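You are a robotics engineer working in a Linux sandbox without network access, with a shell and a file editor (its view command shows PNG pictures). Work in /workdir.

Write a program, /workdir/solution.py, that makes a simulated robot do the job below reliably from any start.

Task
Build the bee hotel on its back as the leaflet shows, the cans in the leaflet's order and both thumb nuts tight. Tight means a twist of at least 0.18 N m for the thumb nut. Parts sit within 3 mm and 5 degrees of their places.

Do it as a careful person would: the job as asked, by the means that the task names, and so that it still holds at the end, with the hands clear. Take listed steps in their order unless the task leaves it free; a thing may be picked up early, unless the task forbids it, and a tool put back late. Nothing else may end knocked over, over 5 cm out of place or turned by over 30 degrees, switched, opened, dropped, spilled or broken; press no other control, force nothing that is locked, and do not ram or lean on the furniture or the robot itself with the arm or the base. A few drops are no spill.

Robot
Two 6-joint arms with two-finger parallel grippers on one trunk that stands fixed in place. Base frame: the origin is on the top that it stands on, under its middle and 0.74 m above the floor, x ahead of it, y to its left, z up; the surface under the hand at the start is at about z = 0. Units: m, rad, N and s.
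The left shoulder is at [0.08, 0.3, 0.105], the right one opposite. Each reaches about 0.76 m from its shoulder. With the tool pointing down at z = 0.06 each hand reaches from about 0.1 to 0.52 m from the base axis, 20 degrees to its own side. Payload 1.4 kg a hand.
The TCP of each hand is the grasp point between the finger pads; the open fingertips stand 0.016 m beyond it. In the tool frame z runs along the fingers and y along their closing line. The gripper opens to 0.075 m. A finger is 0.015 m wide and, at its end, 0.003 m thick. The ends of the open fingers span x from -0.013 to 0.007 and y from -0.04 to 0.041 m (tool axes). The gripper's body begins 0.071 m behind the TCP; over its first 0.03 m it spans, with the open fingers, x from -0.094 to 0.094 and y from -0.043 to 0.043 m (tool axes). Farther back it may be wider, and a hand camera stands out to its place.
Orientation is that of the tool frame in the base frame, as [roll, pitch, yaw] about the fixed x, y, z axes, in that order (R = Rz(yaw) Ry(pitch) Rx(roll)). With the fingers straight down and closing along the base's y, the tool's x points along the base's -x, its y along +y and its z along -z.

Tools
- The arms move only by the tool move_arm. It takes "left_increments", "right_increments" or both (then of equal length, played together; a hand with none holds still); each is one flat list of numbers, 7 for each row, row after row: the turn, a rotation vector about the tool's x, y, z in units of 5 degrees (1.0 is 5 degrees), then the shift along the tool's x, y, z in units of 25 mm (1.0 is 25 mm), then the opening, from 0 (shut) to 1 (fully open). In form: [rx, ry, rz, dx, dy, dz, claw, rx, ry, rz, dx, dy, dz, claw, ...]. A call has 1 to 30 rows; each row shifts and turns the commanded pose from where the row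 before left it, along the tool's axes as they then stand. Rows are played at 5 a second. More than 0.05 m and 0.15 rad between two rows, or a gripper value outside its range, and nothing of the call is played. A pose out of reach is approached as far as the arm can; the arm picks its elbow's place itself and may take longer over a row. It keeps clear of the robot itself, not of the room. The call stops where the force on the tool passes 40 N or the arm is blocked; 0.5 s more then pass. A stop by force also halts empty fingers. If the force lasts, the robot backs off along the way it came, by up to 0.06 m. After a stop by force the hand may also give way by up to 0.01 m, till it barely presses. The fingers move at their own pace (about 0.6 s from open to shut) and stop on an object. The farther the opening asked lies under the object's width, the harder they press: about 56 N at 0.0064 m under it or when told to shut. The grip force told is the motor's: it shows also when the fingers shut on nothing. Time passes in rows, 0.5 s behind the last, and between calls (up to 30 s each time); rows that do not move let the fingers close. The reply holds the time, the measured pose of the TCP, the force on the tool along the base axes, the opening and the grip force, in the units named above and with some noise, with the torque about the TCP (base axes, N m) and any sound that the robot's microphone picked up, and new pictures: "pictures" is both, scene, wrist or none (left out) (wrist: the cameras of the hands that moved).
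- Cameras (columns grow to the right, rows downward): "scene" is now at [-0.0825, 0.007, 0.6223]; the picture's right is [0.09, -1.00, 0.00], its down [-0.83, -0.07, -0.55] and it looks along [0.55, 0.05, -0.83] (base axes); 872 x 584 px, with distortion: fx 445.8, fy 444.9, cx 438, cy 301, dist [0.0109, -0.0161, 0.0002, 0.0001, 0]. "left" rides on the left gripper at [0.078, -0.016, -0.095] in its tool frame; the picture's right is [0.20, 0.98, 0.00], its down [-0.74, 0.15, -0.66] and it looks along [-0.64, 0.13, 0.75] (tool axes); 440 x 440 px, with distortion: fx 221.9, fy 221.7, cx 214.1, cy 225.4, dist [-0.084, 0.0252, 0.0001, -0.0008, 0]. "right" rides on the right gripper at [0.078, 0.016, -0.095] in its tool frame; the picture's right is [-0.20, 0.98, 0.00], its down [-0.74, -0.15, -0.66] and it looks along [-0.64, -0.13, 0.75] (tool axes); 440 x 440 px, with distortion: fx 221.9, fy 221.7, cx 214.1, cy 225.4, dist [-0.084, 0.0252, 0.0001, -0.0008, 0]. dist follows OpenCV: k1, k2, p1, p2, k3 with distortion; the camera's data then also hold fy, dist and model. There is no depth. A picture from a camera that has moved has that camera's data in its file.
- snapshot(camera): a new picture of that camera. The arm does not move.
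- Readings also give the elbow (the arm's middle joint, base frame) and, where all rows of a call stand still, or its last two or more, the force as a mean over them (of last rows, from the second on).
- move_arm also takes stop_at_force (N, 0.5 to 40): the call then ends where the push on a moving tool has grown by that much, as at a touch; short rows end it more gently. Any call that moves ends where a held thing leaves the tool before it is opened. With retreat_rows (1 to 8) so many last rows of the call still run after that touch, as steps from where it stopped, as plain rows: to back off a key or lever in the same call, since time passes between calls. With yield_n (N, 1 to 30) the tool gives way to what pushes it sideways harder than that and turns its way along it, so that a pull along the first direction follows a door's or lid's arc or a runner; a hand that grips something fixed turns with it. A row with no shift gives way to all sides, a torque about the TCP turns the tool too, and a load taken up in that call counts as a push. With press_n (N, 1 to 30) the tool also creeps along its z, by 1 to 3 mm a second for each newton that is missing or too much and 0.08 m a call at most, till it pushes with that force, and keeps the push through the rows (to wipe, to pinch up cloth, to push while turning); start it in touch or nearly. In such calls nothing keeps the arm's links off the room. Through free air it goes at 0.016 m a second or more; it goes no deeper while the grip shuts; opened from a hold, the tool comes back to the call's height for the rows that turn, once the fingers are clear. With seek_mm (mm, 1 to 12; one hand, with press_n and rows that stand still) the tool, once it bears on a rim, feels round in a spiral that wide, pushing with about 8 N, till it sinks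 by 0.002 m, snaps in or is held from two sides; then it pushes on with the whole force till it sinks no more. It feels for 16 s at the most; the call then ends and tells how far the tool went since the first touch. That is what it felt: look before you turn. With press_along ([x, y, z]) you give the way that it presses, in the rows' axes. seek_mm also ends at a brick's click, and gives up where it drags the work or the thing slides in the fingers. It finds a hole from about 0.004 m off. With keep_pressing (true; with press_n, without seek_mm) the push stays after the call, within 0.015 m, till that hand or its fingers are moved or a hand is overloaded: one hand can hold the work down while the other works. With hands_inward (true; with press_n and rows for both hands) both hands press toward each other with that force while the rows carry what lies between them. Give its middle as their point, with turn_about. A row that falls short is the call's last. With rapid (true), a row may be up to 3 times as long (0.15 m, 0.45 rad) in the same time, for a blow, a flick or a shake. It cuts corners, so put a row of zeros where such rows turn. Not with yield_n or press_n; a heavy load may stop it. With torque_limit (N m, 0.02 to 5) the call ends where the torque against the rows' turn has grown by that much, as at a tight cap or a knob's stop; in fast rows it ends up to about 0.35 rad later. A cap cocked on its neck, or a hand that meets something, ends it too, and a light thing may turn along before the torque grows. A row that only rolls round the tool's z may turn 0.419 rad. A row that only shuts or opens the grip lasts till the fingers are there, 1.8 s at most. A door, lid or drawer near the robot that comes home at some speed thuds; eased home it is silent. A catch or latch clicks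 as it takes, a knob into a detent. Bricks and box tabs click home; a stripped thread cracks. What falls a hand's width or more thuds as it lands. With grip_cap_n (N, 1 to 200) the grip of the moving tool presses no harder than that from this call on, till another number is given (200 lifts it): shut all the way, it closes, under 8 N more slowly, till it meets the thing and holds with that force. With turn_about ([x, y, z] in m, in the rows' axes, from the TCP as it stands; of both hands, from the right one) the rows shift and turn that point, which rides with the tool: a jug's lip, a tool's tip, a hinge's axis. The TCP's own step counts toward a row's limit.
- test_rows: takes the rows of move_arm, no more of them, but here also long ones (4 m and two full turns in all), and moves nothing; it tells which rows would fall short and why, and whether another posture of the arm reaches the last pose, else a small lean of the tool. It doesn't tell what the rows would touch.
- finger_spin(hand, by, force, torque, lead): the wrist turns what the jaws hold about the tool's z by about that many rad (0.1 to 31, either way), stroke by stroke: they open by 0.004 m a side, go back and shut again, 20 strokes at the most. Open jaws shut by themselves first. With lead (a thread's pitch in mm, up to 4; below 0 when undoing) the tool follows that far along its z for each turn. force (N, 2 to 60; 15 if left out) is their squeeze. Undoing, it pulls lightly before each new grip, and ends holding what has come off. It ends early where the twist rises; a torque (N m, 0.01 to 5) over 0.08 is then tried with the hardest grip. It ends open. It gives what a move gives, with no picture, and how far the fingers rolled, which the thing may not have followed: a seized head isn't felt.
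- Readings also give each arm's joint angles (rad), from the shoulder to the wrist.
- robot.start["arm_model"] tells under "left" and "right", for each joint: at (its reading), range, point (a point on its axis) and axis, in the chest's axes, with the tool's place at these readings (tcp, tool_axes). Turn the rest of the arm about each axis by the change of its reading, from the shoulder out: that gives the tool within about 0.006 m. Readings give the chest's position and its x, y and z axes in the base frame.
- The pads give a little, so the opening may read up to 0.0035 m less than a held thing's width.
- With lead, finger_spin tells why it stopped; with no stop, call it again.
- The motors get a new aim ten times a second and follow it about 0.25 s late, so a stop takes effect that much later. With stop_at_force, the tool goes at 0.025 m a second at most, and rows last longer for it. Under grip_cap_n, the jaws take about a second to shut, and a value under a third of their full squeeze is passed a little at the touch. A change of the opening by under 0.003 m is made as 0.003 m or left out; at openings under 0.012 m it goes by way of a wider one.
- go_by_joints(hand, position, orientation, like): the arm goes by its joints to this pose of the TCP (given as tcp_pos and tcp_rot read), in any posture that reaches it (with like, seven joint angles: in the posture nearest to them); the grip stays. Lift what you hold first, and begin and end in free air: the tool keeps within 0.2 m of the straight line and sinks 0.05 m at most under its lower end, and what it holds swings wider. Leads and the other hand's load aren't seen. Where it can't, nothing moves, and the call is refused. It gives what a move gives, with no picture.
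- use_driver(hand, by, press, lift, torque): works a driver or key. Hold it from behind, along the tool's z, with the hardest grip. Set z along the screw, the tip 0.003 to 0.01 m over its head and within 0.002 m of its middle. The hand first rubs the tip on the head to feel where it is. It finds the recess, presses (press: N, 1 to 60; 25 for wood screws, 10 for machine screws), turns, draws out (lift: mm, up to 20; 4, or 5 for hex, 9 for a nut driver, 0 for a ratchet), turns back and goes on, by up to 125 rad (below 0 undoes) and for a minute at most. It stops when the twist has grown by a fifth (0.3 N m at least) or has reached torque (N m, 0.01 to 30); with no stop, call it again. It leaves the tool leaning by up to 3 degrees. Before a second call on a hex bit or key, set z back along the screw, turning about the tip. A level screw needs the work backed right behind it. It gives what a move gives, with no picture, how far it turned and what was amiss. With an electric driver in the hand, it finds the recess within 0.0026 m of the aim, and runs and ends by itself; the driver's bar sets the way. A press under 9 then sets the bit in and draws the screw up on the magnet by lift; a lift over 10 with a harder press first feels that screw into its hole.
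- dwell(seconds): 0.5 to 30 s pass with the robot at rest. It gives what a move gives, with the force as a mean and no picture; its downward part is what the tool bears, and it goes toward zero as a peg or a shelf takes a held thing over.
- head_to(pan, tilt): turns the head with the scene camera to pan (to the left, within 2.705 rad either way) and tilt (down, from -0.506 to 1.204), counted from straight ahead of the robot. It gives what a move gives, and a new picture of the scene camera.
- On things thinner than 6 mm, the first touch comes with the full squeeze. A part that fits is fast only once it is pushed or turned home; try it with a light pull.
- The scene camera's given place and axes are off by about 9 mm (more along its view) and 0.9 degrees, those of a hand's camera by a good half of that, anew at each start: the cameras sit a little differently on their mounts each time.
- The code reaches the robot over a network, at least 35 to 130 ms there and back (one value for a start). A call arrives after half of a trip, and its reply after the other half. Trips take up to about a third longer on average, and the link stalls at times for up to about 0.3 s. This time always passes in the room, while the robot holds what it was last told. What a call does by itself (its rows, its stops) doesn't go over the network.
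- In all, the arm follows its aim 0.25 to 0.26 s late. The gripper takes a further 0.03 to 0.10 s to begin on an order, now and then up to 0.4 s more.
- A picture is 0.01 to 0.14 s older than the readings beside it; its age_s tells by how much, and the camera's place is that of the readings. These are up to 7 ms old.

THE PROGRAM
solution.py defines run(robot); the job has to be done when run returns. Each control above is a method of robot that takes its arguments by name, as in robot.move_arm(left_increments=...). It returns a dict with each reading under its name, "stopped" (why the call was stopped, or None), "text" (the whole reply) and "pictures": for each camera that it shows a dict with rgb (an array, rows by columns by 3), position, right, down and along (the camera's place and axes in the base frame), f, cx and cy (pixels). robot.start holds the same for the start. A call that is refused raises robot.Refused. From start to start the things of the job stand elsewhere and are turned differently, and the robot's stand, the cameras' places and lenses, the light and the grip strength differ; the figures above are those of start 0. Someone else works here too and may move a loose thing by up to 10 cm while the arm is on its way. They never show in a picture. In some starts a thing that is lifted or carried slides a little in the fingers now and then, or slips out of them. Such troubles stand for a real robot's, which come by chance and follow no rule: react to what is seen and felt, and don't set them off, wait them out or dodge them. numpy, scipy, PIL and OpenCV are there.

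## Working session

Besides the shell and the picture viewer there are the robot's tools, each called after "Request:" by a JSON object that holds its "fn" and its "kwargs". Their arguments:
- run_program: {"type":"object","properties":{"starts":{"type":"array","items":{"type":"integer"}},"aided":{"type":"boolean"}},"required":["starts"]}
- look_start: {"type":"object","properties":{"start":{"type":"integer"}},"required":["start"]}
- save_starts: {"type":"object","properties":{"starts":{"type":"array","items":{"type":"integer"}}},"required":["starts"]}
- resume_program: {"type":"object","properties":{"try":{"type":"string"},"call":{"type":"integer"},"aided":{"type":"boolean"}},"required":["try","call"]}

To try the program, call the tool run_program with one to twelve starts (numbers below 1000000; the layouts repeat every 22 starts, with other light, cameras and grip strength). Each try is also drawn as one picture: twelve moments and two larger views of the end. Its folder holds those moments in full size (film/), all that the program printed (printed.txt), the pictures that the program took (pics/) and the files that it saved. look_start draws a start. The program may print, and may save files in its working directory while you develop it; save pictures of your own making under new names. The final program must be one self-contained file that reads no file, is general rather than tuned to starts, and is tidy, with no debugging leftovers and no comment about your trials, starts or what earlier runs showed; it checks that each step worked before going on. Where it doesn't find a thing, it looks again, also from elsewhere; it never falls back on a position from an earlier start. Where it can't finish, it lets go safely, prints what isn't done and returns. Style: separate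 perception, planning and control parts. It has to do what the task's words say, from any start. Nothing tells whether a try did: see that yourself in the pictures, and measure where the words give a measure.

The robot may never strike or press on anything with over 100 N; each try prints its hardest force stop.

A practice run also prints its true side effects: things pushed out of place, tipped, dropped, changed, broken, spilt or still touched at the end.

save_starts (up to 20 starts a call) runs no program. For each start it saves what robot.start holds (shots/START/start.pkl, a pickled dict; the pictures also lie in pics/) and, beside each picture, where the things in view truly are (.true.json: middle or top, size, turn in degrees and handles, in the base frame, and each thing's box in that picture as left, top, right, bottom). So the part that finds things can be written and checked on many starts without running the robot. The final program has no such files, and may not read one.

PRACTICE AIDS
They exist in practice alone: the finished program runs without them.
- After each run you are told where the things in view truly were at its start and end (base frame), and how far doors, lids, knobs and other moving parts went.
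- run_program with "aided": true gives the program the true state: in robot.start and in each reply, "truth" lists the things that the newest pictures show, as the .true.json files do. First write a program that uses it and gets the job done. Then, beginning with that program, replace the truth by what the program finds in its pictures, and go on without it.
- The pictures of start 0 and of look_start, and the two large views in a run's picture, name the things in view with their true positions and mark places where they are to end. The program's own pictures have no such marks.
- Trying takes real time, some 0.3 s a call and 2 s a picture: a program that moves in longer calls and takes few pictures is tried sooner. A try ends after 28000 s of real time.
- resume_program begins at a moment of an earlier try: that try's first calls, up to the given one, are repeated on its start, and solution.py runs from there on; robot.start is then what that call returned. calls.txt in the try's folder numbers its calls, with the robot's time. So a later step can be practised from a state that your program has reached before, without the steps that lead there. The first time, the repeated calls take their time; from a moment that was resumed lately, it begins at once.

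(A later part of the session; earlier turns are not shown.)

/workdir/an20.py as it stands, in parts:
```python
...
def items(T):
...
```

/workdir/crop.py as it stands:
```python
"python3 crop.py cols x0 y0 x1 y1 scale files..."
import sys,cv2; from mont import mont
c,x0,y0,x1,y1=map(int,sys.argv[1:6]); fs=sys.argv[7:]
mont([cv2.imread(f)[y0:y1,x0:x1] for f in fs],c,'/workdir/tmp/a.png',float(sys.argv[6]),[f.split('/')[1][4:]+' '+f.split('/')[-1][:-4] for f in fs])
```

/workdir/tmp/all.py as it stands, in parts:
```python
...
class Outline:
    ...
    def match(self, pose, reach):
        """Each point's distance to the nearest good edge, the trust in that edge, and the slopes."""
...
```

View /workdir/tmp/a.png

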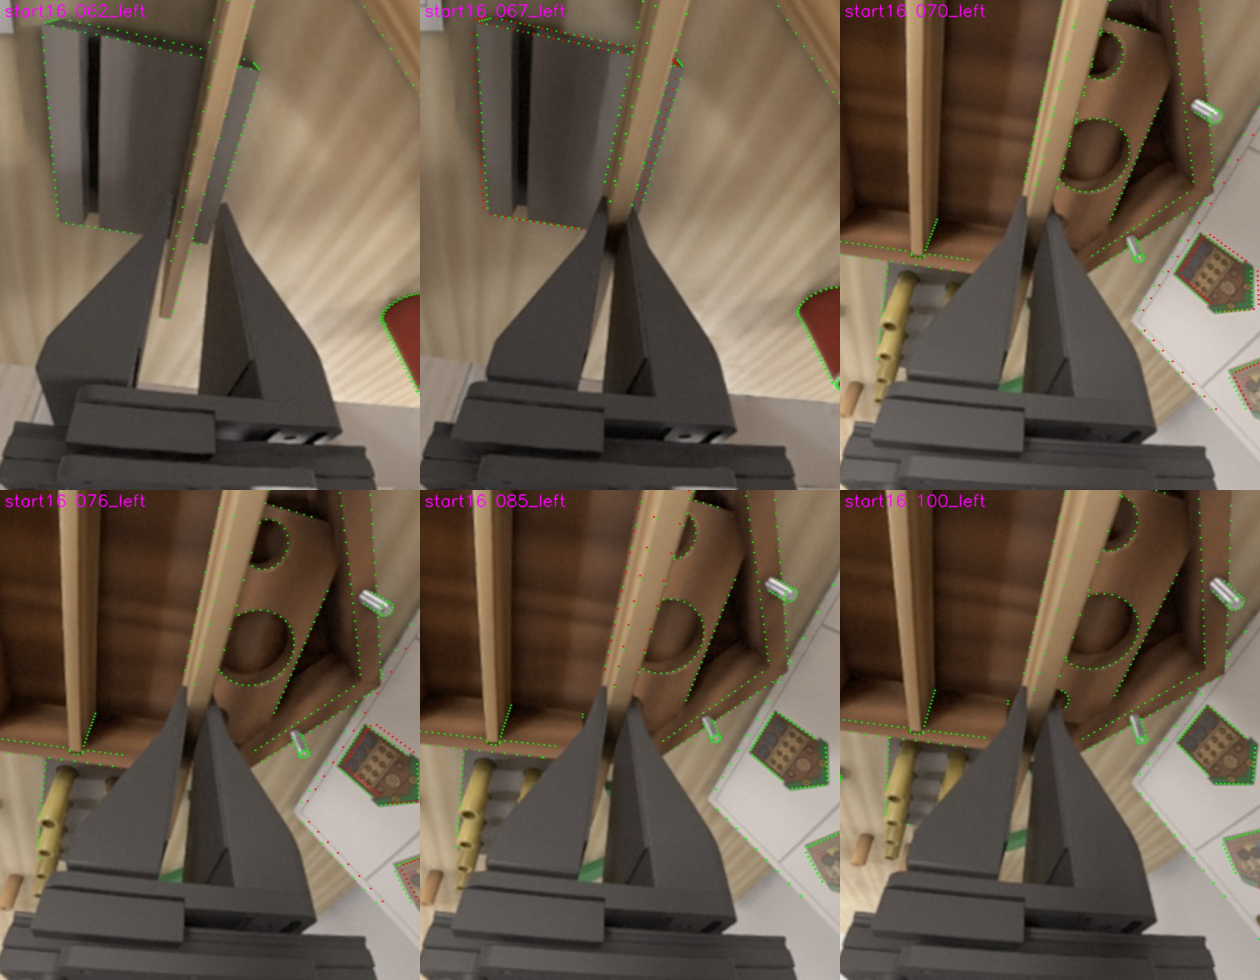

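```bash
cd /workdir; sed -n '/^class Outline/,$p' src/d_view.py
```

```text
class Outline:
    """The visible edge points of one thing in one view, for finding that thing's pose."""

    def __init__(self, view, shape, pose, blockers):
        """pose is the thing in the camera's axes; blockers are (solid, its pose there, margin)."""
        self.view = view
        points, tangents, weights, dark, strokes = shape.edges(inverse(pose)[:3, 3])
        keep = view.shows(apply(pose, points))
        own = [(solid, pose, -0.25) for solid in shape.solids]
        keep[keep] = in_sight(apply(pose, points[keep]), own + blockers)
        self.points, self.tangents, self.weights, self.dark, self.strokes = (
            values[keep] for values in (points, tangents, weights, dark, strokes))

    def project(self, pose):
        """Pixels and normals of the points, and how a twist of the thing moves each along its normal."""
        nudges = np.vstack([np.zeros(3), 0.01 * np.eye(3)])
        pixels, *nudged = self.view.project(apply(pose, self.points + nudges[:, None]))
        slopes = (np.stack(nudged, -1) - pixels[..., None]) / 0.01
        along = unit(np.einsum("nij,nj->ni", slopes, self.tangents))
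        normals = np.c_[along[:, 1], -along[:, 0]]
        pull = np.einsum("ni,nij->nj", normals, slopes)
        return pixels, normals, np.c_[np.cross(self.points, pull), pull]

    def match(self, pose, reach):
        """Each point's distance to the nearest good edge, the trust in that edge, and the slopes."""
        pixels, normals, slopes = self.project(pose)
        steps = np.arange(-math.ceil(2 * reach + 1), math.ceil(2 * reach + 1) + 0.1, 0.5)
        along = np.c_[-normals[:, 1], normals[:, 0]]
        spots = pixels[:, None] + steps[:, None] * normals[:, None]
        strength = sum(self.view.contrast(spots + side * along[:, None], normals[:, None], self.dark[:, None], 0.6)
                       for side in (-1, 0, 1)) / 3
        before, here, after = strength[:, :-2], strength[:, 1:-1], strength[:, 2:]
        peaks = (here >= before) & (here > after)
        merit = peaks * here / (here + 0.06) * np.exp(-0.5 * (steps[1:-1] / reach) ** 2)
        rows, best = np.arange(len(pixels)), merit.argmax(1)
        before, here, after = before[rows, best], here[rows, best], after[rows, best]
        offsets = steps[1:-1][best] + 0.25 * (before - after) / np.minimum(before - 2 * here + after, -1e-9)
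        trust = peaks[rows, best] * here ** 2 / (here ** 2 + 0.03 ** 2)
        return np.clip(offsets, steps[0], steps[-1]), trust, slopes

    def blur_of(self, pose, prior):
        """By how many pixels the edges may lie off."""
        slopes = self.project(pose)[2]
        return math.sqrt(np.percentile(((slopes @ prior) * slopes).sum(1), 80))

    def fit(self, start, expected, prior, reach):
        """Draws the model from start onto the picture's edges, beginning so many pixels off."""
        pose, stiffness = start, np.linalg.inv(prior)
        for reach in [wide for wide in (6, 4, 3, 2, 1.5) if wide <= reach] + [1.2, 1.0]:
            offsets, trust, slopes = self.match(pose, reach)
            pull, step = stiffness @ twist_between(pose, expected), np.zeros(6)
            for _ in range(3):
                weights = 4 * trust * self.weights / (1 + ((offsets - slopes @ step) / (0.45 * reach)) ** 2) ** 2
                information = slopes.T @ (weights[:, None] * slopes)
                step = np.linalg.solve(information + stiffness, slopes.T @ (weights * offsets) + pull)
            pose = twisted(pose, step)
        hits = trust * np.exp(-0.5 * ((offsets - slopes @ step) / 0.6) ** 2)
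        twist = twist_between(expected, pose)
        return Fit(pose, information, stiffness @ twist, np.average(hits, weights=self.weights),
                   twist @ stiffness @ twist, len(hits))

    def likely_poses(self, pose, prior, count):
        """The poses, among many drawn from the prior, at which most edges meet edges of the picture."""
        step = max(1, len(self.points) // 70)
        points, dark, normals = self.points[::step], self.dark[::step], self.project(pose)[1][::step]
        draws, root = np.random.default_rng(0).normal(size=(900, 6)), np.linalg.cholesky(prior)
        width = self.blur_of(pose, prior)
        for blur in (2.5, 1.5, 1.5):
            twists = draws @ root.T
            turned = Rotation.from_rotvec(twists[:, :3]).as_matrix() @ points.T
            pixels = self.view.project(apply(pose, turned.transpose(0, 2, 1) + twists[:, None, 3:]))
            contrast = self.view.contrast(pixels, normals, dark, blur)
            order = np.argsort(0.002 * (draws ** 2).sum(1) - (contrast / (contrast + 0.06)).mean(1))
            best = []
            for index in order[:200]:
                if len(best) < 8 and all(np.abs(pixels[index] - pixels[other]).mean() > blur for other in best):
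                    best.append(index)
            jitter = np.random.default_rng(1).normal(size=(60, 1, 6)) * min(1.0, 1.2 * blur / width)
            draws = np.vstack([draws[best], (draws[best] + jitter).reshape(-1, 6)])
        return [twisted(pose, twists[index]) for index in best[:count]]


def in_sight(points, blockers):
    """Which points, in a camera's axes, no blocker hides; blockers are (solid, its pose there, margin)."""
    clear, rays = np.ones(len(points), bool), unit(points)
    for solid, pose, margin in blockers:
        centre = pose[:3, :3] @ solid.centre + pose[:3, 3]
        near = clear & (centre @ centre - np.maximum(rays @ centre, 0) ** 2 < (solid.radius + 2 * abs(margin)) ** 2)
        if near.any():
            back = inverse(pose)
            clear[near] = ~solid.hides(back[:3, 3], apply(back, points[near]), margin)
    return clear


def best_fit(view, shape, expected, prior, blockers, least=12):
    """Fits a shape that is expected at a pose in the camera's axes; None if too little of it shows."""
    outline = Outline(view, shape, expected, blockers)
    if len(outline.points) < least:
        return None
    blur = outline.blur_of(expected, prior)
    fit = outline.fit(expected, expected, prior, max(1.5, 2 * blur))
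    if blur > 2:
        fits = [outline.fit(start, expected, prior, 3) for start in outline.likely_poses(expected, prior, 3)]
        fit = max([fit, *fits], key=lambda fit: fit.score - 0.003 * fit.surprise)
    if blur > 1:
        outline = Outline(view, shape, fit.pose, blockers)
        fit = outline.fit(fit.pose, expected, prior, 1.5) if len(outline.points) >= least else None
    return fit
```

```bash
cd /workdir; python3 lg.py 026_start12 -s -q | cut -c1-300 | head -9; python3 lg.py 026_start12 76 175 "see left block" | grep -v "settle\|head_to\|enter\|width" | cut -c1-140 | head -64
```

```text
survey ['blue', 'yellow', 'red'] [] 
24 divider left 0.83 B-39.0/-38.4 B-39.4/-38.3 D2.9 TT 
80 divider left 0.31 B-0.7/-0.3 D0.6 TT 
115 block left 0.88 SETBACK the block has moved 
122 block left 1.43 STOP('stopped in row 1 (left hand): the held thing left the tool; the comma) SETBACK the block has slipped out 
142 block left 1.82 STOP('stopped in row 11 (left hand): the held thing left the tool; the comm) SETBACK the block has slipped out 
191 cane right 1.31 D-5.5 T 
221 cane left 2.76 SETBACK the rack has moved 
230 cane left 1.31 SETBACK the block has moved SETBACK the block has moved D-2.2 T 

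79 placed [True, True] [-0.25 -0.52 -0.13 -0.03 0.15 1.24] 
80 plan divider left 0.31 direct 
83 see left block 0.83 s1 n187 [-0.04 -0.04 -0.07 | 0.5 -0.0 -0.1] 
83 pick divider left [True, True] (470.7 352.7 8.2 y175.5 l0.2) pitch 0.00 
85 see left block 0.83 s1 n161 [0.04 0.09 0.04 | -0.2 -0.1 0.2] 
85 pick divider left [True, True] (470.9 352.8 8.2 y175.5 l0.2) pitch 0.00 
88 call move_arm {'left_increments': 2, 'grip_cap_n': 200} {} [1.0, 0.1, 2.4] [0.01, 0.05, 0.05] 0.007 
90 see left block 0.83 s2 n175 [0.09 0.10 0.05 | -0.4 0.7 -0.3] 
90 held [True] (0.1 1.1 48.6 y90.2 l179.6) 
90 place divider (292.2 89.7 9.6 y0.9 l0.0) clear 46.00 
100 blocked -0.72 -0.31 
110 down 0.53 0.58 
114 placed [True, True] [-0.12 -0.19 -0.14 -0.53 0.35 0.39] 
115 plan block left 0.88 direct 
119 see left block 0.08 s0 n230 [0.00 0.01 0.02 | 0.1 0.0 -0.0] 
119 see left block 0.13 s2 n232 [0.00 0.00 0.52 | 3.4 3.7 -0.0] loose 1 
119 see left block 0.37 s9 n298 [-0.02 0.01 0.61 | -25.8 23.5 0.0] loose 3 
119 pick block left [False] (331.9 336.1 0.0 y6.3 l0.0) pitch 0.00 
120 adopt block (276.9 353.2 0.0 y6.8 l0.0) merit 0.31 
120 SETBACK the block has moved 
122 plan block left 1.43 direct 
125 see left block 0.78 s2 n230 [-0.03 -0.01 -0.14 | -0.1 0.2 0.2] 
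125 pick block left [True] (276.8 353.6 0.1 y6.6 l0.0) pitch 0.00 
127 see left block 0.76 s2 n228 [-0.00 -0.03 -0.02 | -0.2 0.2 0.1] 
127 pick block left [True] (276.9 353.6 0.1 y6.6 l0.0) pitch 0.00 
130 call move_arm {'left_increments': 2, 'grip_cap_n': 200} {} [-0.7, -0.4, 1.7] [-0.09, -0.04, -0.03] 0.0556 
132 see left block 0.11 s3 n210 [-0.77 -0.06 -0.24 | -0.7 -1.0 0.3] 
132 see left block 0.26 s28 n208 [-10.96 0.49 0.33 | -2.6 -10.0 -3.6] loose 1 
132 see left block 0.78 s17 n211 [-0.07 0.07 -0.47 | -3.0 0.2 -18.2] loose 3 
132 held [True] (2.7 -0.2 81.9 y90.5 l179.9) 
132 place block (325.1 89.7 9.5 y0.8 l0.1) clear 46.00 
133 call move_arm {'left_increments': 20} {'stopped': 'stopped in row 1 (left hand): the held thing left the tool; the commanded pose is now
133 SETBACK the block has slipped out 
138 adopt block (274.5 353.2 0.0 y6.4 l0.0) merit 0.48 
142 plan block left 1.82 direct 
145 see left block 0.82 s5 n230 [-0.00 0.06 -0.02 | 0.5 -0.0 0.1] 
145 pick block left [True] (274.4 353.7 0.0 y6.5 l0.0) pitch 0.00 
147 see left block 0.79 s1 n228 [-0.02 0.01 -0.02 | -0.1 -0.2 0.2] 
147 pick block left [True] (274.4 353.6 0.0 y6.4 l0.0) pitch 0.00 
150 call move_arm {'left_increments': 2, 'grip_cap_n': 200} {} [-0.1, -0.2, 2.7] [0.07, -0.06, -0.01] 0.0556 
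152 see left block 0.76 s1 n218 [-0.09 0.28 -0.06 | -0.7 0.1 0.0] 
152 held [True] (0.3 0.1 63.7 y-90.0 l179.7) 
152 place block (325.2 90.3 9.5 y0.9 l0.1) clear 46.00 
153 call move_arm {'left_increments': 30} {'stopped': 'stopped in row 11 (left hand): the held thing left the tool; the commanded pose is no
153 SETBACK the block has slipped out 
158 adopt block (296.9 305.5 0.0 y144.3 l0.0) merit 0.43 
162 plan block left 0.68 direct 
165 see left block 0.84 s1 n230 [0.03 -0.02 -0.02 | -0.0 -0.1 0.2] 
165 pick block left [True] (297.0 305.9 0.0 y144.3 l0.0) pitch 0.00 
167 see left block 0.82 s2 n228 [0.04 -0.02 0.06 | -0.2 0.2 -0.0] 
167 pick block left [True] (297.0 305.9 0.0 y144.3 l0.0) pitch 0.00 
170 call move_arm {'left_increments': 2, 'grip_cap_n': 200} {} [-1.5, 0.4, 0.6] [0.07, 0.06, 0.03] 0.0556 
172 see left block 0.82 s1 n218 [0.06 -0.30 -0.19 | 0.8 0.2 0.1] 
172 held [True] (-0.4 0.1 63.1 y90.2 l179.7) 
172 place block (325.4 90.8 9.5 y0.9 l0.1) clear 46.00 
175 see left block 0.75 s1 n218 [-0.01 -0.03 -0.10 | 0.0 0.0 -0.1]
```

```bash
cd /workdir; python3 lg.py 026_start12 176 245 "see \w+ (block|cane)" | grep -v "settle\|head_to\|enter\|width" | cut -c1-130 | head -60
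```

```text
177 see left block 0.74 s0 n218 [-0.02 -0.02 -0.05 | 0.0 -0.0 -0.0] 
180 see left block 0.75 s0 n217 [0.05 -0.01 -0.02 | 0.0 0.1 -0.0] 
186 down -0.40 -0.15 
190 see left block 0.78 s1 n230 [-0.24 -0.47 -0.04 | 0.4 -0.5 -0.6] 
190 placed [True, True] [-0.18 -0.56 -0.04 -0.17 -0.02 0.26] 
191 plan cane right 1.31 direct 
196 see right cane 0.80 s0 n45 [-0.04 0.13 0.00 | 0.2 -0.0 0.1] 
196 pick cane right [True, True] (307.3 -188.5 6.3 y3.1 l0.1) pitch 18.00 
198 see right cane 0.82 s0 n44 [-0.08 -0.02 -0.00 | 0.0 0.1 0.0] 
198 pick cane right [True, True] (307.3 -188.4 6.3 y3.1 l0.1) pitch 18.00 
201 call move_arm {'right_increments': 2, 'grip_cap_n': 200} {} [1.1, -0.1, 0.2] [-0.02, -0.01, 0.05] 0.0147 
203 see right cane 0.58 s0 n54 [-0.01 0.14 -0.00 | 0.2 -0.1 0.2] 
203 see right cane 0.61 s0 n52 [-0.25 0.70 -0.01 | 0.2 -0.2 0.0] loose 1 
203 see right cane 0.71 s1 n53 [2.01 -7.74 -0.01 | 9.7 1.9 0.4] loose 3 
203 held [True] (-3.7 -0.9 73.7 y-165.0 l162.1) 
203 place cane (170.0 120.0 0.0 y0.0 l0.0) clear 0.00 
205 see right cane 0.32 s0 n50 [-0.08 0.09 -0.00 | 0.1 0.1 0.0] 
205 see right cane 0.57 s1 n50 [0.01 -0.73 -0.01 | 1.9 0.2 0.1] loose 1 
205 see right cane 0.72 s2 n52 [-0.24 -0.85 -0.01 | 5.7 0.3 -5.4] loose 3 
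207 see right cane 0.59 s0 n50 [-0.08 0.27 -0.00 | 0.2 -0.0 -0.3] 
207 see right cane 0.60 s1 n51 [-0.09 -0.18 -0.01 | 1.3 -0.0 -1.9] loose 1 
207 see right cane 0.73 s2 n52 [-0.34 0.00 -0.02 | 3.7 -0.0 -5.4] loose 3 
211 see right cane 0.59 s0 n50 [-0.02 0.19 0.00 | 0.1 -0.0 -0.2] 
211 see right cane 0.62 s2 n50 [-0.06 -0.60 -0.01 | 2.1 -0.1 -0.9] loose 1 
211 see right cane 0.75 s2 n53 [-0.55 -0.05 -0.02 | 4.0 -0.2 -5.7] loose 3 
216 down -5.50 -5.50 
220 see right cane 0.58 s0 n66 [-0.03 -0.00 0.00 | 0.5 0.3 -0.0] 
220 see right cane 0.64 s0 n66 [-0.01 0.00 0.00 | -2.7 -0.1 -0.1] loose 1 
220 see right cane 0.64 s0 n66 [-0.01 0.00 0.00 | -2.7 -0.1 -0.1] loose 3 
220 placed [True] [-0.01 -0. 0.19 -0.97 -0.51 -0.03] 
221 see scene cane 0.48 s2 n24 [0.00 -0.00 0.00 | -1.1 -0.2 -0.0] 
221 adopt rack (289.5 -127.5 0.0 y179.8 l0.0) merit 0.20 
221 plan cane left 2.76 direct 
227 see left cane 0.09 s0 n46 [-0.03 0.03 -0.10 | 0.7 0.4 0.0] 
227 see left cane 0.11 s0 n46 [-0.22 -0.08 0.02 | -0.5 0.2 0.5] loose 1 
227 see left cane 0.16 s4 n40 [6.19 0.95 0.07 | -0.4 -2.5 -9.1] loose 3 
227 pick cane left [None, False] (310.2 -193.6 6.0 y179.7 l0.0) pitch 30.00 
228 adopt rack (282.4 -123.7 0.0 y3.1 l0.0) merit 0.19 
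228 SETBACK the rack has moved 
230 see scene cane 0.53 s7 n65 [0.01 -0.02 0.01 | -1.1 -0.2 -0.0] 
230 see scene cane 0.70 s0 n65 [0.00 -0.01 0.00 | -2.0 -0.7 -0.0] loose 1 
230 plan cane left 1.31 direct 
232 see left cane 0.93 s0 n46 [0.07 -0.08 0.00 | 0.1 -0.1 -0.0] 
232 pick cane left [True, True] (262.6 -147.2 6.1 y3.1 l0.1) pitch 18.00 
234 see left cane 0.90 s0 n46 [-0.01 -0.03 0.00 | 0.1 -0.0 -0.0] 
234 pick cane left [True, True] (262.7 -147.2 6.1 y3.1 l0.1) pitch 18.00 
237 call move_arm {'left_increments': 2, 'grip_cap_n': 200} {} [0.1, -0.2, 3.0] [0.06, 0.0, -0.03] 0.0147 
239 see left cane 0.84 s0 n50 [-0.22 0.24 -0.03 | -0.2 -0.2 0.1] 
239 held [True] (-0.9 3.0 73.2 y104.9 l162.3) 
239 place cane (270.2 -223.6 72.8 y17.7 l17.8) clear 40.00 
241 see left block 0.08 s0 n139 [0.01 0.02 0.00 | 0.1 -0.0 -0.0] 
241 see left block 0.09 s1 n139 [-0.16 0.03 0.12 | 0.2 -1.2 -1.2] loose 1 
241 see left block 0.10 s0 n141 [0.40 0.11 0.49 | 0.0 -0.4 -0.4] loose 3 
241 see left cane 0.59 s0 n50 [-0.03 0.09 -0.01 | -0.1 -0.1 -0.0] 
241 see left cane 0.65 s1 n51 [-0.75 -0.02 -0.01 | 0.1 -1.0 -1.1] loose 1 
241 see left cane 0.70 s1 n48 [-3.83 -1.39 -0.02 | 2.8 -6.0 0.2] loose 3
```

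```bash
cd /workdir; cat > an38.py <<'E'
import re,sys,glob,collections,numpy as np
rows=[]
for f in sorted(glob.glob('runs/02[46]_*/log.txt')):
    L=open(f).read().splitlines(); held=None; i=0; run=f.split('/')[1][9:]
    groups=[]
    for l in L:
        t=l[12:].strip(); n=int(l.split()[0]) if l.split() and l.split()[0].isdigit() else 0
        if t.startswith('plan '): kind=re.match(r'plan (.*) (left|right)',t).group(1)
        if t.startswith('width'): held=kind
        if t.startswith(('down','nut pull','nut sweep')) or 'slipped' in t: held=None
        if t.startswith('nut sweep'): kind='x'
        g=re.match(r'see (\w+) ([a-z ]+) ([\d\.]+) s(\d+) n(\d+) (\[.*\])( loose (\d))?',t)
        if g:
            e=(float(g.group(3)),int(g.group(4)),g.group(6))
            if g.group(7): groups[-1][-1].append(e)
            else: groups.append([run,n,g.group(1),g.group(2),held==g.group(2) and g.group(1)!='scene',[e]])
    rows+=groups
for heldflag in (True,False):
  print('held',heldflag)
  by=collections.defaultdict(list)
  for r in rows:
    if r[4]==heldflag and r[2]!='scene': by[r[3].split()[-1]].append(r[5][0][0])
  print({k:(len(v),np.percentile(v,[2,10,50]).round(2).tolist()) for k,v in by.items()})
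c=0
for r in rows:
    e=r[5]; b=max(e[1:],default=None)
    if r[4] and b and b[0]>e[0][0]+0.12 and r[3]!='divider' and r[0] not in('12','15'):
        print(*r[:4],e[0][0],'s%d'%e[0][1],'->',b[0],re.sub(r'(\.\d)\d',r'\1',b[2]))
E
python3 an38.py | head -90
```

```text
held True
{'divider': (354, [0.11, 0.12, 0.54]), 'block': (52, [0.7, 0.73, 0.76]), 'cane': (336, [0.55, 0.64, 0.78]), 'can': (116, [0.58, 0.62, 0.71]), 'cork': (90, [0.52, 0.56, 0.64]), 'log': (46, [0.62, 0.66, 0.74]), 'roof': (78, [0.73, 0.76, 0.84]), 'nut': (81, [0.15, 0.5, 0.63])}
held False
{'frame': (2051, [0.44, 0.55, 0.7]), 'leaflet': (1723, [0.33, 0.45, 0.57]), 'roof': (696, [0.46, 0.71, 0.87]), 'can': (799, [0.3, 0.5, 0.68]), 'log': (471, [0.54, 0.66, 0.79]), 'cork': (727, [0.41, 0.55, 0.66]), 'rack': (1156, [0.06, 0.25, 0.76]), 'block': (506, [0.07, 0.5, 0.73]), 'stand': (997, [0.39, 0.58, 0.75]), 'divider': (101, [0.49, 0.59, 0.71]), 'nut': (1359, [0.48, 0.56, 0.69]), 'cane': (312, [0.62, 0.73, 0.88])}
11 495 left log 0.62 s1 -> 0.75 [0.4 0.9 0.0 | -0.2 0.1 -1.2]
11 605 right thumb nut 0.49 s1 -> 0.73 [-0.7 2.8 -0.0 | -0.1 -0.3 1.1]
6 579 left thumb nut 0.53 s1 -> 0.77 [3.4 0.9 -0.0 | -0.3 0.1 1.4]
13 188 right cane 0.61 s0 -> 0.78 [0.5 -1.6 -0.0 | -3.8 -0.1 -5.4]
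13 498 right cork 0.61 s1 -> 0.74 [-2.4 2.2 0.0 | 0.8 1.5 -4.1]
13 602 right thumb nut 0.54 s0 -> 0.75 [1.8 3.2 -0.0 | 0.0 -0.2 0.4]
17 910 right thumb nut 0.5 s1 -> 0.73 [0.0 2.1 0.0 | 0.1 -0.1 0.7]
18 201 right cane 0.53 s0 -> 0.66 [-0.6 -1.0 0.0 | -3.2 0.6 -5.0]
18 254 right cane 0.6 s1 -> 0.76 [-1.1 -1.9 -0.0 | -1.5 2.8 -4.9]
18 309 right cane 0.56 s0 -> 0.69 [-1.8 -3.3 -0.0 | -1.2 1.1 -2.6]
18 512 right cork 0.43 s0 -> 0.74 [6.0 1.3 -0.0 | -0.9 4.0 -0.2]
18 650 right thumb nut 0.53 s1 -> 0.7 [3.2 0.8 -0.0 | -0.0 -0.5 -0.0]
18 688 right thumb nut 0.59 s1 -> 0.75 [4.1 1.1 -0.0 | 0.1 -0.9 0.4]
18 765 right thumb nut 0.62 s0 -> 0.79 [2.1 -3.9 -0.0 | -3.2 -1.5 -3.0]
18 937 right thumb nut 0.62 s0 -> 0.77 [-3.4 -3.1 -0.0 | -1.8 2.1 -2.6]
19 420 left blue can 0.57 s0 -> 0.7 [1.2 -0.8 0.0 | 2.4 3.4 -0.8]
19 695 right thumb nut 0.48 s2 -> 0.74 [0.0 1.6 0.0 | -0.0 -0.1 1.0]
20 257 left cane 0.62 s1 -> 0.75 [-0.9 -0.9 0.0 | -1.1 1.9 3.4]
20 477 left cork 0.53 s0 -> 0.66 [1.5 3.2 -0.0 | 2.1 -0.2 -5.8]
20 481 left cork 0.57 s0 -> 0.73 [2.5 6.7 -0.0 | -5.0 1.8 0.1]
20 611 left thumb nut 0.57 s2 -> 0.79 [3.8 2.1 0.0 | 0.5 -0.2 1.1]
21 399 right blue can 0.56 s1 -> 0.69 [0.5 1.3 0.0 | -2.6 1.1 0.1]
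21 463 left red can 0.55 s2 -> 0.68 [0.1 -1.5 0.1 | 2.4 0.4 0.3]
21 499 right cork 0.62 s1 -> 0.8 [-3.1 1.2 0.0 | 0.8 0.9 -3.3]
21 581 right roof 0.27 s2 -> 0.83 [-4.0 2.7 -0.3 | -0.5 -1.1 -5.4]
21 606 right thumb nut 0.48 s2 -> 0.71 [0.6 2.5 -0.0 | -0.3 -0.0 0.9]
4 560 right log 0.62 s2 -> 0.81 [0.8 1.0 0.0 | 0.9 -0.3 -1.7]
4 720 left thumb nut 0.17 s0 -> 0.42 [0.7 3.0 -0.0 | -4.5 -0.1 -8.6]
5 443 left cork 0.58 s0 -> 0.74 [3.4 2.0 -0.0 | -1.6 2.6 0.1]
5 592 right thumb nut 0.51 s1 -> 0.7 [0.6 2.0 0.0 | -0.0 -0.0 0.5]
```

```bash
cd /workdir; for s in 4 5 13 18 19 20 21; do echo == $s; python3 lg.py 026_start$s -s -q | grep -v "^survey\|D[-0-9.]* T*\(\[.*\]\)\? *$" | sed -e 's/ [0-9]\.[0-9]\/-\?[0-9]*//g' -e 's/SETBACK/!!/g' -e "s/STOP('stopped in row/(/g" -e 's/the held thing left the tool[^)]*//g' | cut -c1-300; done
```

```text
== 4
24 divider left 2.95 !! the stand has moved 
354 cane left 1.31 D0.6 TFT 
381 cane left 1.36 D0.0 TFT 
549 log right 5.09 relay ( 6 (right hand): ) !! the log has slipped out 
678 thumb nut left 2.76 !! the frame has moved on 0.90 0.35 pull 0.42 1.23 TT 
710 thumb nut left 0.75 ( 1 (left hand): ) !! the thumb nut has slipped out 
731 thumb nut left 0.92 on -0.69 0.56 pull 0.24 -0.37 TT 
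758 sweep left 12.00 135.00 26 39 33 37 44 31 27 24 16 41 43 53 done True -0.25 
896 sweep left 18.00 120.00 16 28 36 37 41 41 38 47 done True -0.31
== 5
582 thumb nut right 2.76 on 0.53 0.25 pull 0.97 0.44 TT 
614 thumb nut left 1.33 on 1.46 0.52 pull 0.57 0.88 TT 
643 sweep left 12.00 135.00 26 34 28 42 45 41 32 31 19 20 30 42 49 done True 0.10 
777 sweep left 18.00 120.00 ( 17 (left hand): ) !! the left hand was stopped: stopped in row 17 (left hand): 
896 sweep left 18.00 120.00 25 34 23 49 done True 0.40
== 13
566 thumb nut right 1.96 on 0.17 0.82 pull -0.72 1.05 TT 
592 thumb nut right 0.37 on -0.73 1.52 pull -0.38 0.53 TT 
618 sweep left 24.00 90.00 37 35 35 40 57 done True 1.47 
839 sweep right 18.00 120.00 ( 16 (right hand): ) !! the right hand was stopped: stopped in row 16 (right hand): 
974 sweep right 18.00 120.00 ( 13 (right hand): ) !! the right hand was stopped: stopped in row 13 (right hand): 
1018 sweep right 18.00 120.00 ( 14 (right hand): ) !! the right hand was stopped: stopped in row 14 (right hand): 
1029 sweep right 18.00 120.00 ( 13 (right hand): ) !! the right hand was stopped: stopped in row 13 (right hand): 
1084 sweep right 18.00 120.00 ( 13 (right hand): ) !! the right hand was stopped: stopped in row 13 (right hand): 
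== 18
438 red can right 5.65 !! the red can has moved 
638 thumb nut right 0.38 on 0.49 3.70 pull 0.91 5.32 B4.3/4.3 on -0.07 0.30 pull 0.49 0.52 TT 
923 thumb nut right 2.28 on -0.99 0.29 pull -0.51 0.23 TT 
949 sweep right 12.00 135.00 32 32 24 18 13 37 38 38 48 done True 0.71 
1075 sweep right 6.00 165.00 32 33 49 done True 2.13
== 19
81 divider left 0.46 B7.0/7.2 D3.7 TT[-0.2 -0.2 -0.1 -0.8 0.3 3.2] TT[0.2 -1.2 -0.0 -1.5 -1.0 3.5] TT[0.5 -0.2 0.2 -0.4 -0.9 4.0] !! the divider does not sit right 
685 thumb nut right 2.77 on 0.96 0.67 pull 0.30 1.31 TT 
743 thumb nut left 0.11 on 2.82 1.87 pull 3.36 0.68 TT 
772 sweep left 12.00 135.00 18 37 35 34 53 done True 0.24 
902 sweep left 24.00 120.00 26 12 22 32 41 34 46 done True 0.99
== 20
448 cork right 3.52 !! the cork has moved 
457 cork right 4.82 !! the cork has moved 
576 thumb nut left 0.52 on 0.19 1.11 pull -0.23 0.95 TT 
601 thumb nut left 0.14 on -0.67 1.44 pull -1.10 1.14 TT 
626 sweep left 0.00 180.00 -0.0/16 29 38 44 45 done True -0.02 
729 sweep left 0.00 180.00 31 22 19 12 39 47 done True 1.59
== 21
595 thumb nut right 1.96 on 0.46 0.68 pull 0.98 1.93 TT !! no thumb nut is to be found !! no thumb nut is to be found !! no thumb nut is to be found !! no thumb nut is to be found !! no thumb nut is to be found !! no thumb nut is to be found !! no thumb nut is to be found !! no thumb nut is to be fo
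```

```bash
cd /workdir; python3 lg.py 026_start13 -s | tail -5 | sed -e "s/STOP('stopped in row/(/g" -e 's/the held thing left the tool[^)]*//g' -e 's/SETBACK.*//'; python3 lg.py 026_start13 1020 1030 "mv |see right thumb" | cut -c1-200; grep -a "left the tool" runs/026_start13/log.txt | grep -o "} \[.*" ; grep -a "left the tool" runs/026_start5/log.txt | grep -o "} \[.*"; grep -aho "'sound[^}]*\|'heard[^}]*\|'[a-z ]*microphone[^}]*" runs/026*/log.txt | sort | uniq -c; grep -ah "thud\|click\|crack" runs/026*/log.txt | cut -c1-300 | head -5
```

```text
839 sweep right 18.00 120.00 7.4/-0 6.8/-0 7.2/08 7.1/03 7.0/02 6.2/07 6.0/04 5.8/05 5.6/03 5.2/03 4.8/02 4.5/07 4.4/10 4.0/08 3.6/07 3.3/07 3.0/10 1.7/04 1.4/05 ( 16 (right hand): ) 
974 sweep right 18.00 120.00 1.8/07 1.7/09 1.5/12 1.5/07 2.7/07 ( 13 (right hand): ) 
1018 sweep right 18.00 120.00 ( 14 (right hand): ) 
1029 sweep right 18.00 120.00 2.8/14 2.6/04 2.2/04 2.1/07 2.1/10 2.2/10 2.1/08 ( 13 (right hand): ) 
1084 sweep right 18.00 120.00 ( 13 (right hand): ) 

1020 mv r d [ -3.01 6.54 -11.93 8.78 -22.16 -84.21] err [-0.11 -0.32 0.55 -0.01 -0.07 -0.47] bias [-0.01 -0.07 0.06 0.05 -0.04 0.01] F [-0.9, -0.1, 0.5] 
1021 see right thumb nut 0.70 s8 n49 [0.05 0.01 0.04 | 0.7 -0.0 0.1] 
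1021 pick thumb nut right [True, True] (465.4 -66.7 72.2 y41.7 l0.8) pitch 17.49 
1022 mv r d [-0.09 -2.82 9.23 -6.46 -0.11 -0.42] err [-0.07 -0. -0.05 -0.09 -0.04 0.11] bias [-0.01 -0.06 0.05 0.04 -0.04 0.02] F [3.2, 1.9, 1.7] 
1022 settle 0.61 -0.11 
1023 see right thumb nut 0.75 s2 n49 [-0.01 -0.02 0.01 | 0.2 -0.0 0.2] 
1023 pick thumb nut right [True, True] (465.5 -66.6 72.3 y41.7 l0.8) pitch 17.49 
1024 mv r d [-0.09 -0.94 4.61 -3.71 -0.05 0.16] err [-0.1 0.66 -0.88 0.62 -0.08 -0.07] bias [-0.01 -0.06 0.05 0.04 -0.04 0.02] F [2.0, 0.9, 2.0] 
1025 mv r d [-0.08 0.52 0.46 -0.48 -0.09 -0.16] err [-0.04 0.41 -1.22 0.9 -0.01 -0.11] bias [-0.01 0.01 -0.56 0.49 -0.04 0.01] F [0.5, -0.1, 0.7] 
1025 settle 0.63 -2.23 
1026 call move_arm {'right_increments': 2, 'grip_cap_n': 11} {} [-0.4, 0.0, 1.0] [-0.02, -0.03, 0.01] 0.0252 
1026 width 25.20 
1027 call move_arm {'right_increments': 17} {'stopped': 'stopped in row 14 (right hand): the held thing left the tool; the commanded pose is now the measured one', 'stopped in 
1027 mv r d [ 3.13 -0.31 -0.75 0.73 31.67 120.53] err [-0.16 3.69 -6.25 4.76 7.42 27.15] bias [-0.01 0.01 -0.56 0.49 -0.04 0.01] F [0.4, 0.6, 0.4] 
1028 call move_arm {'right_increments': 2, 'grip_cap_n': 200} {} [-0.4, -0.5, 0.7] [-0.01, 0.0, -0.01] 0.036 
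1028 SETBACK the right hand was stopped: stopped in row 14 (right hand): the held thing left the tool; the commanded pose is now the measured one 
1029 mv r d [ -0.06 2.56 -12.31 9.91 -0.02 -0.06] err [-0.08 0.15 0.08 0.33 -0.15 -0.08] bias [-0.01 0.01 -0.56 0.49 -0.04 0.01] F [-2.4, -2.0, -1.9] 
1029 nut sweep right 18.00 120.00
} [-2.9, 0.1, 0.7] [0.04, 0.04, -0.02] 0.0
} [-3.0, -0.6, 2.2] [0.02, 0.0, -0.01] 0.0
} [0.4, 0.6, 0.4] [0.01, 0.03, 0.03] 0.0
} [0.2, 0.4, -0.3] [-0.01, 0.03, 0.0] 0.0008
} [0.1, 0.1, 0.7] [0.01, 0.01, 0.02] 0.0
} [-0.4, -0.7, -0.1] [0.03, -0.06, -0.02] 0.0251
      1 'heard': 'thud', 'stopped in row 5 (left hand)': 'the held thing left the tool; the commanded pose is now the measured one'
      1 'heard': 'thud', 'stopped in row 7 (left hand)': 'the held thing left the tool; the commanded pose is now the measured one'
 293  382.4   call move_arm {'left_increments': 5} {'stopped': 'stopped in row 5 (left hand): the held thing left the tool; the commanded pose is now the measured one', 'heard': 'thud', 'stopped in row 5 (left hand)': 'the held thing left the tool; the commanded pose is now the measured one'} [-0.1,
 321  420.0   call move_arm {'left_increments': 7} {'stopped': 'stopped in row 7 (left hand): the held thing left the tool; the commanded pose is now the measured one', 'heard': 'thud', 'stopped in row 7 (left hand)': 'the held thing left the tool; the commanded pose is now the measured one'} [-0.2,
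```

```bash
cd /workdir; python3 crop.py 2 0 0 1308 876 0.62 $(ls runs/026_start21/ov/*scene.jpg | sed -n '2p;3p') $(ls runs/026_start21/ov/*scene.jpg | awk -F/ '$4+0>625' | sed -n '2p;3p'); grep -a "adopt thumb\|sightings.*thumb" runs/026_start21/log.txt | cut -c1-130 | sed -n '1,14p'
```

```text
   4   15.8    sightings scene thumb nut 0.91/0.80@584,-396 0.58/0.80@583,-396 0.57/0.79@585,-396
   4   15.8   adopt thumb nut (584.5 -396.5 0.0 y-0.0 l0.0) merit 0.51
   8   21.1    sightings scene thumb nut 0.44/0.35@242,503 0.42/0.25@269,537 0.44/0.23@256,475
  27   66.5    sightings left thumb nut 0.44/0.33@375,489 0.47/0.32@375,488 0.44/0.24@357,489
  30   70.1    sightings left thumb nut 0.45/0.27@313,544 0.43/0.27@313,571 0.43/0.23@136,577
  31   70.1    sightings scene thumb nut 0.42/0.44@238,481 0.43/0.28@264,483
  35   77.5    sightings scene thumb nut 0.43/0.24@261,481
  44   94.3    sightings left thumb nut 0.42/0.41@366,4 0.44/0.32@388,9 0.43/0.28@402,7
  45   94.3    sightings scene thumb nut 0.42/0.26@279,482 0.42/0.22@258,481
  47   99.0    sightings left thumb nut 0.43/0.23@245,484 0.44/0.21@122,487
  48   99.0    sightings scene thumb nut 0.42/0.34@272,489
  50  103.5    sightings left thumb nut 0.43/0.28@215,489 0.45/0.27@252,489 0.45/0.22@267,492
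  53  107.6    sightings left thumb nut 0.45/0.28@217,490 0.43/0.28@181,490 0.44/0.26@217,491
  58  118.1    sightings scene thumb nut 0.43/0.42@246,483 0.44/0.26@260,482
```

View /workdir/tmp/a.png

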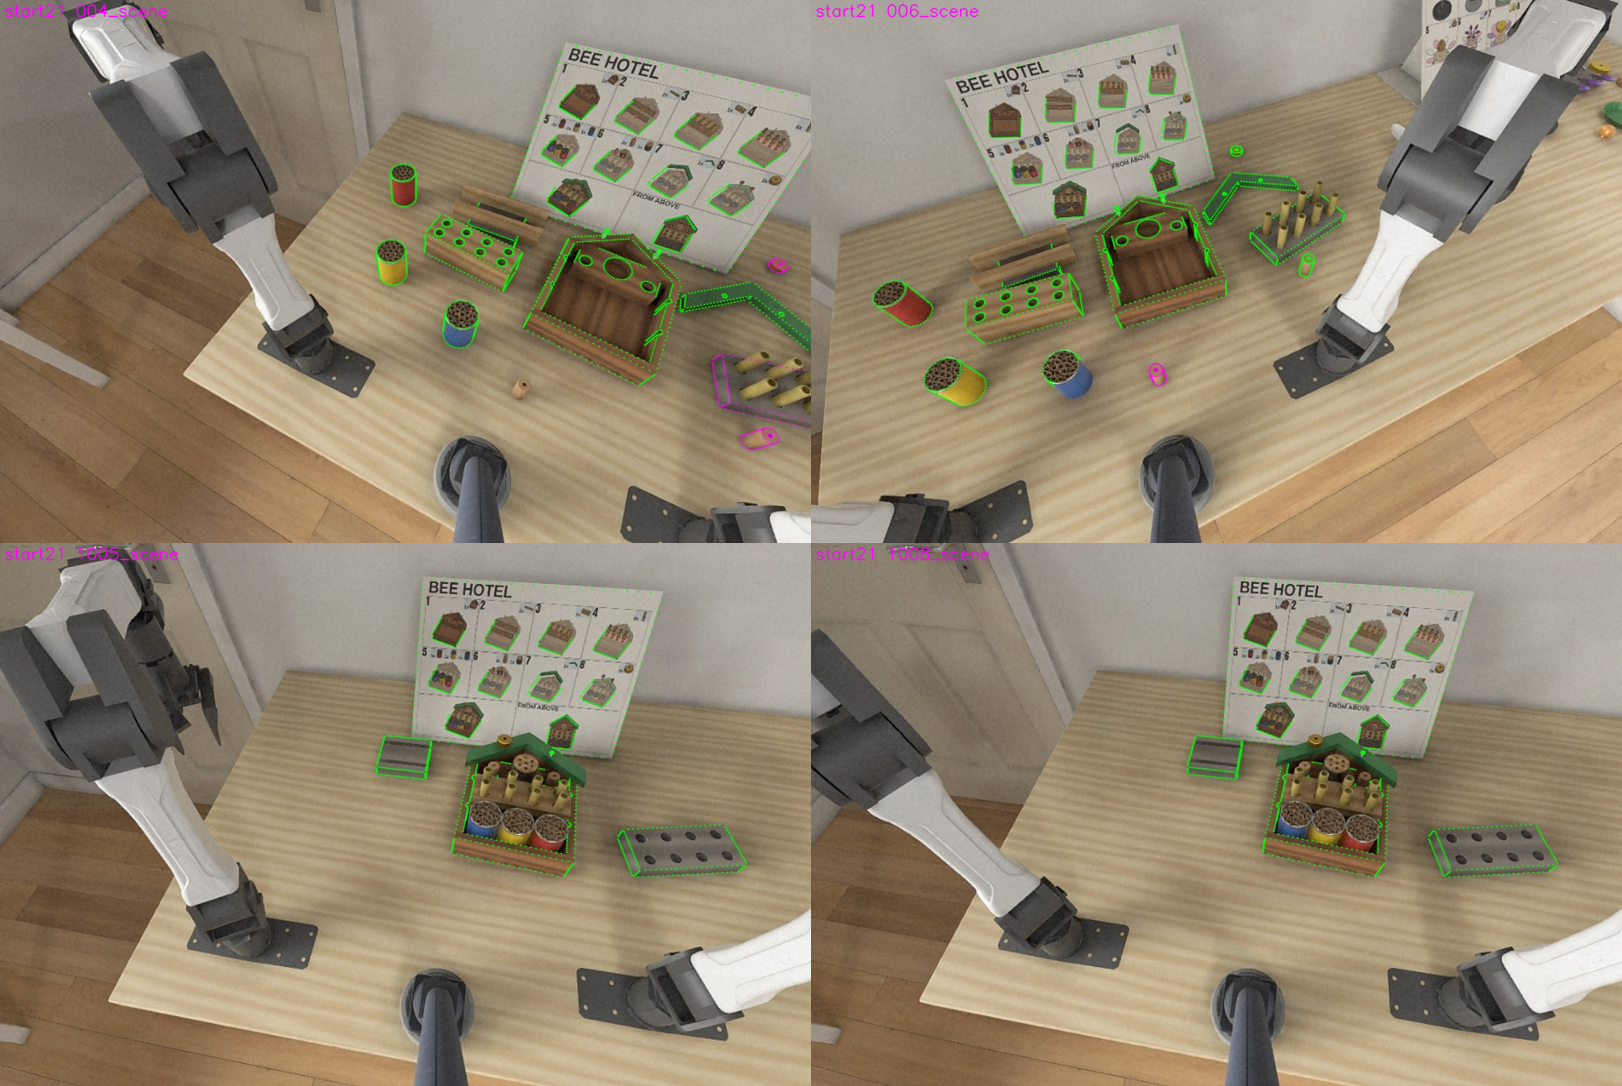

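```bash
cd /workdir; ls runs/026_start21/pics | grep png | head -44 | tr '\n' ' '; python3 - <<'E'
import glob,cv2,numpy as np
fs=sorted(glob.glob('/workdir/runs/026_start21/pics/*_right.png'),key=lambda f:int(f.split('/')[-1].split('_')[0]))
fs=[f for f in fs if int(f.split('/')[-1].split('_')[0])<45][-7:]
ims=[cv2.resize(cv2.imread(f),(330,330)) for f in fs]
s=cv2.imread(glob.glob('/workdir/runs/026_start21/pics/000_scene.png')[0])
ims.append(cv2.resize(s[:,288:],(330,330)))
cv2.imwrite('/workdir/tmp/a.png',np.vstack([np.hstack(ims[:4]),np.hstack(ims[4:])]))
E
```

```text
000_left.png 000_right.png 000_scene.png 004_scene.png 005_scene.png 006_scene.png 007_scene.png 008_scene.png 009_scene.png 012_right.png 014_right.png 017_right.png 023_left.png 025_left.png 028_left.png 030_left.png 031_scene.png 033_left.png 034_scene.png 036_left.png 037_scene.png 041_right.png 042_scene.png 044_right.png 045_scene.png 047_right.png 048_scene.png 052_left.png 053_scene.png 055_left.png 056_scene.png 058_left.png 059_scene.png 061_left.png 062_scene.png 066_right.png 067_scene.png 069_right.png 070_scene.png 072_right.png 073_scene.png 075_right.png 076_scene.png 077_scene.png Traceback (most recent call last):
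  File "<stdin>", line 7, in <module>
    return _nx.concatenate(arrs, 0, dtype=dtype, casting=casting)
           ~~~~~~~~~~~~~~~^^^^^^^^^^^^^^^^^^^^^^^^^^^^^^^^^^^^^^^
ValueError: all the input array dimensions except for the concatenation axis must match exactly, but along dimension 1, the array at index 0 has size 1320 and the array at index 1 has size 990
```

View /workdir/tmp/a.png

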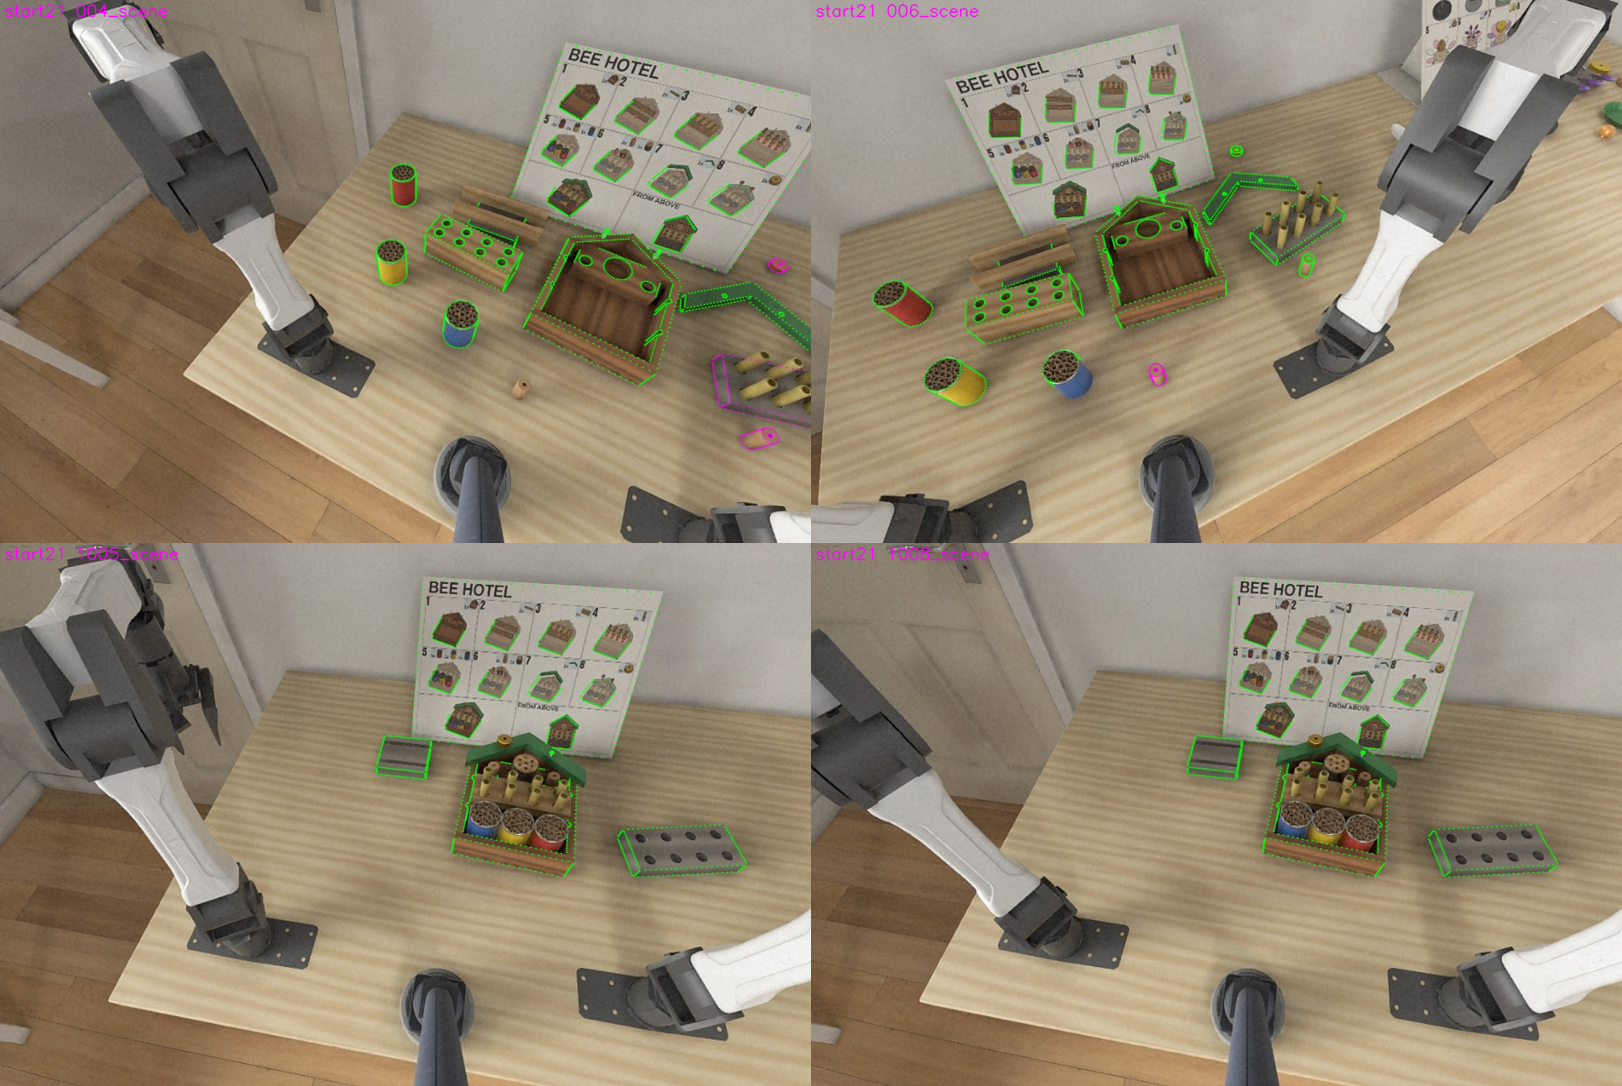

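```bash
cd /workdir; python3 - <<'E'
import glob,cv2,numpy as np
ims=[cv2.resize(cv2.imread('/workdir/runs/026_start21/pics/%03d_right.png'%n),(330,330)) for n in (41,44,47,66,69,72,75)]
s=cv2.imread('/workdir/runs/026_start21/pics/000_scene.png')
ims.append(cv2.resize(s[:,288:],(330,330)))
cv2.imwrite('/workdir/tmp/b.png',np.vstack([np.hstack(ims[:4]),np.hstack(ims[4:])]))
E
```

```text
(no output)
```

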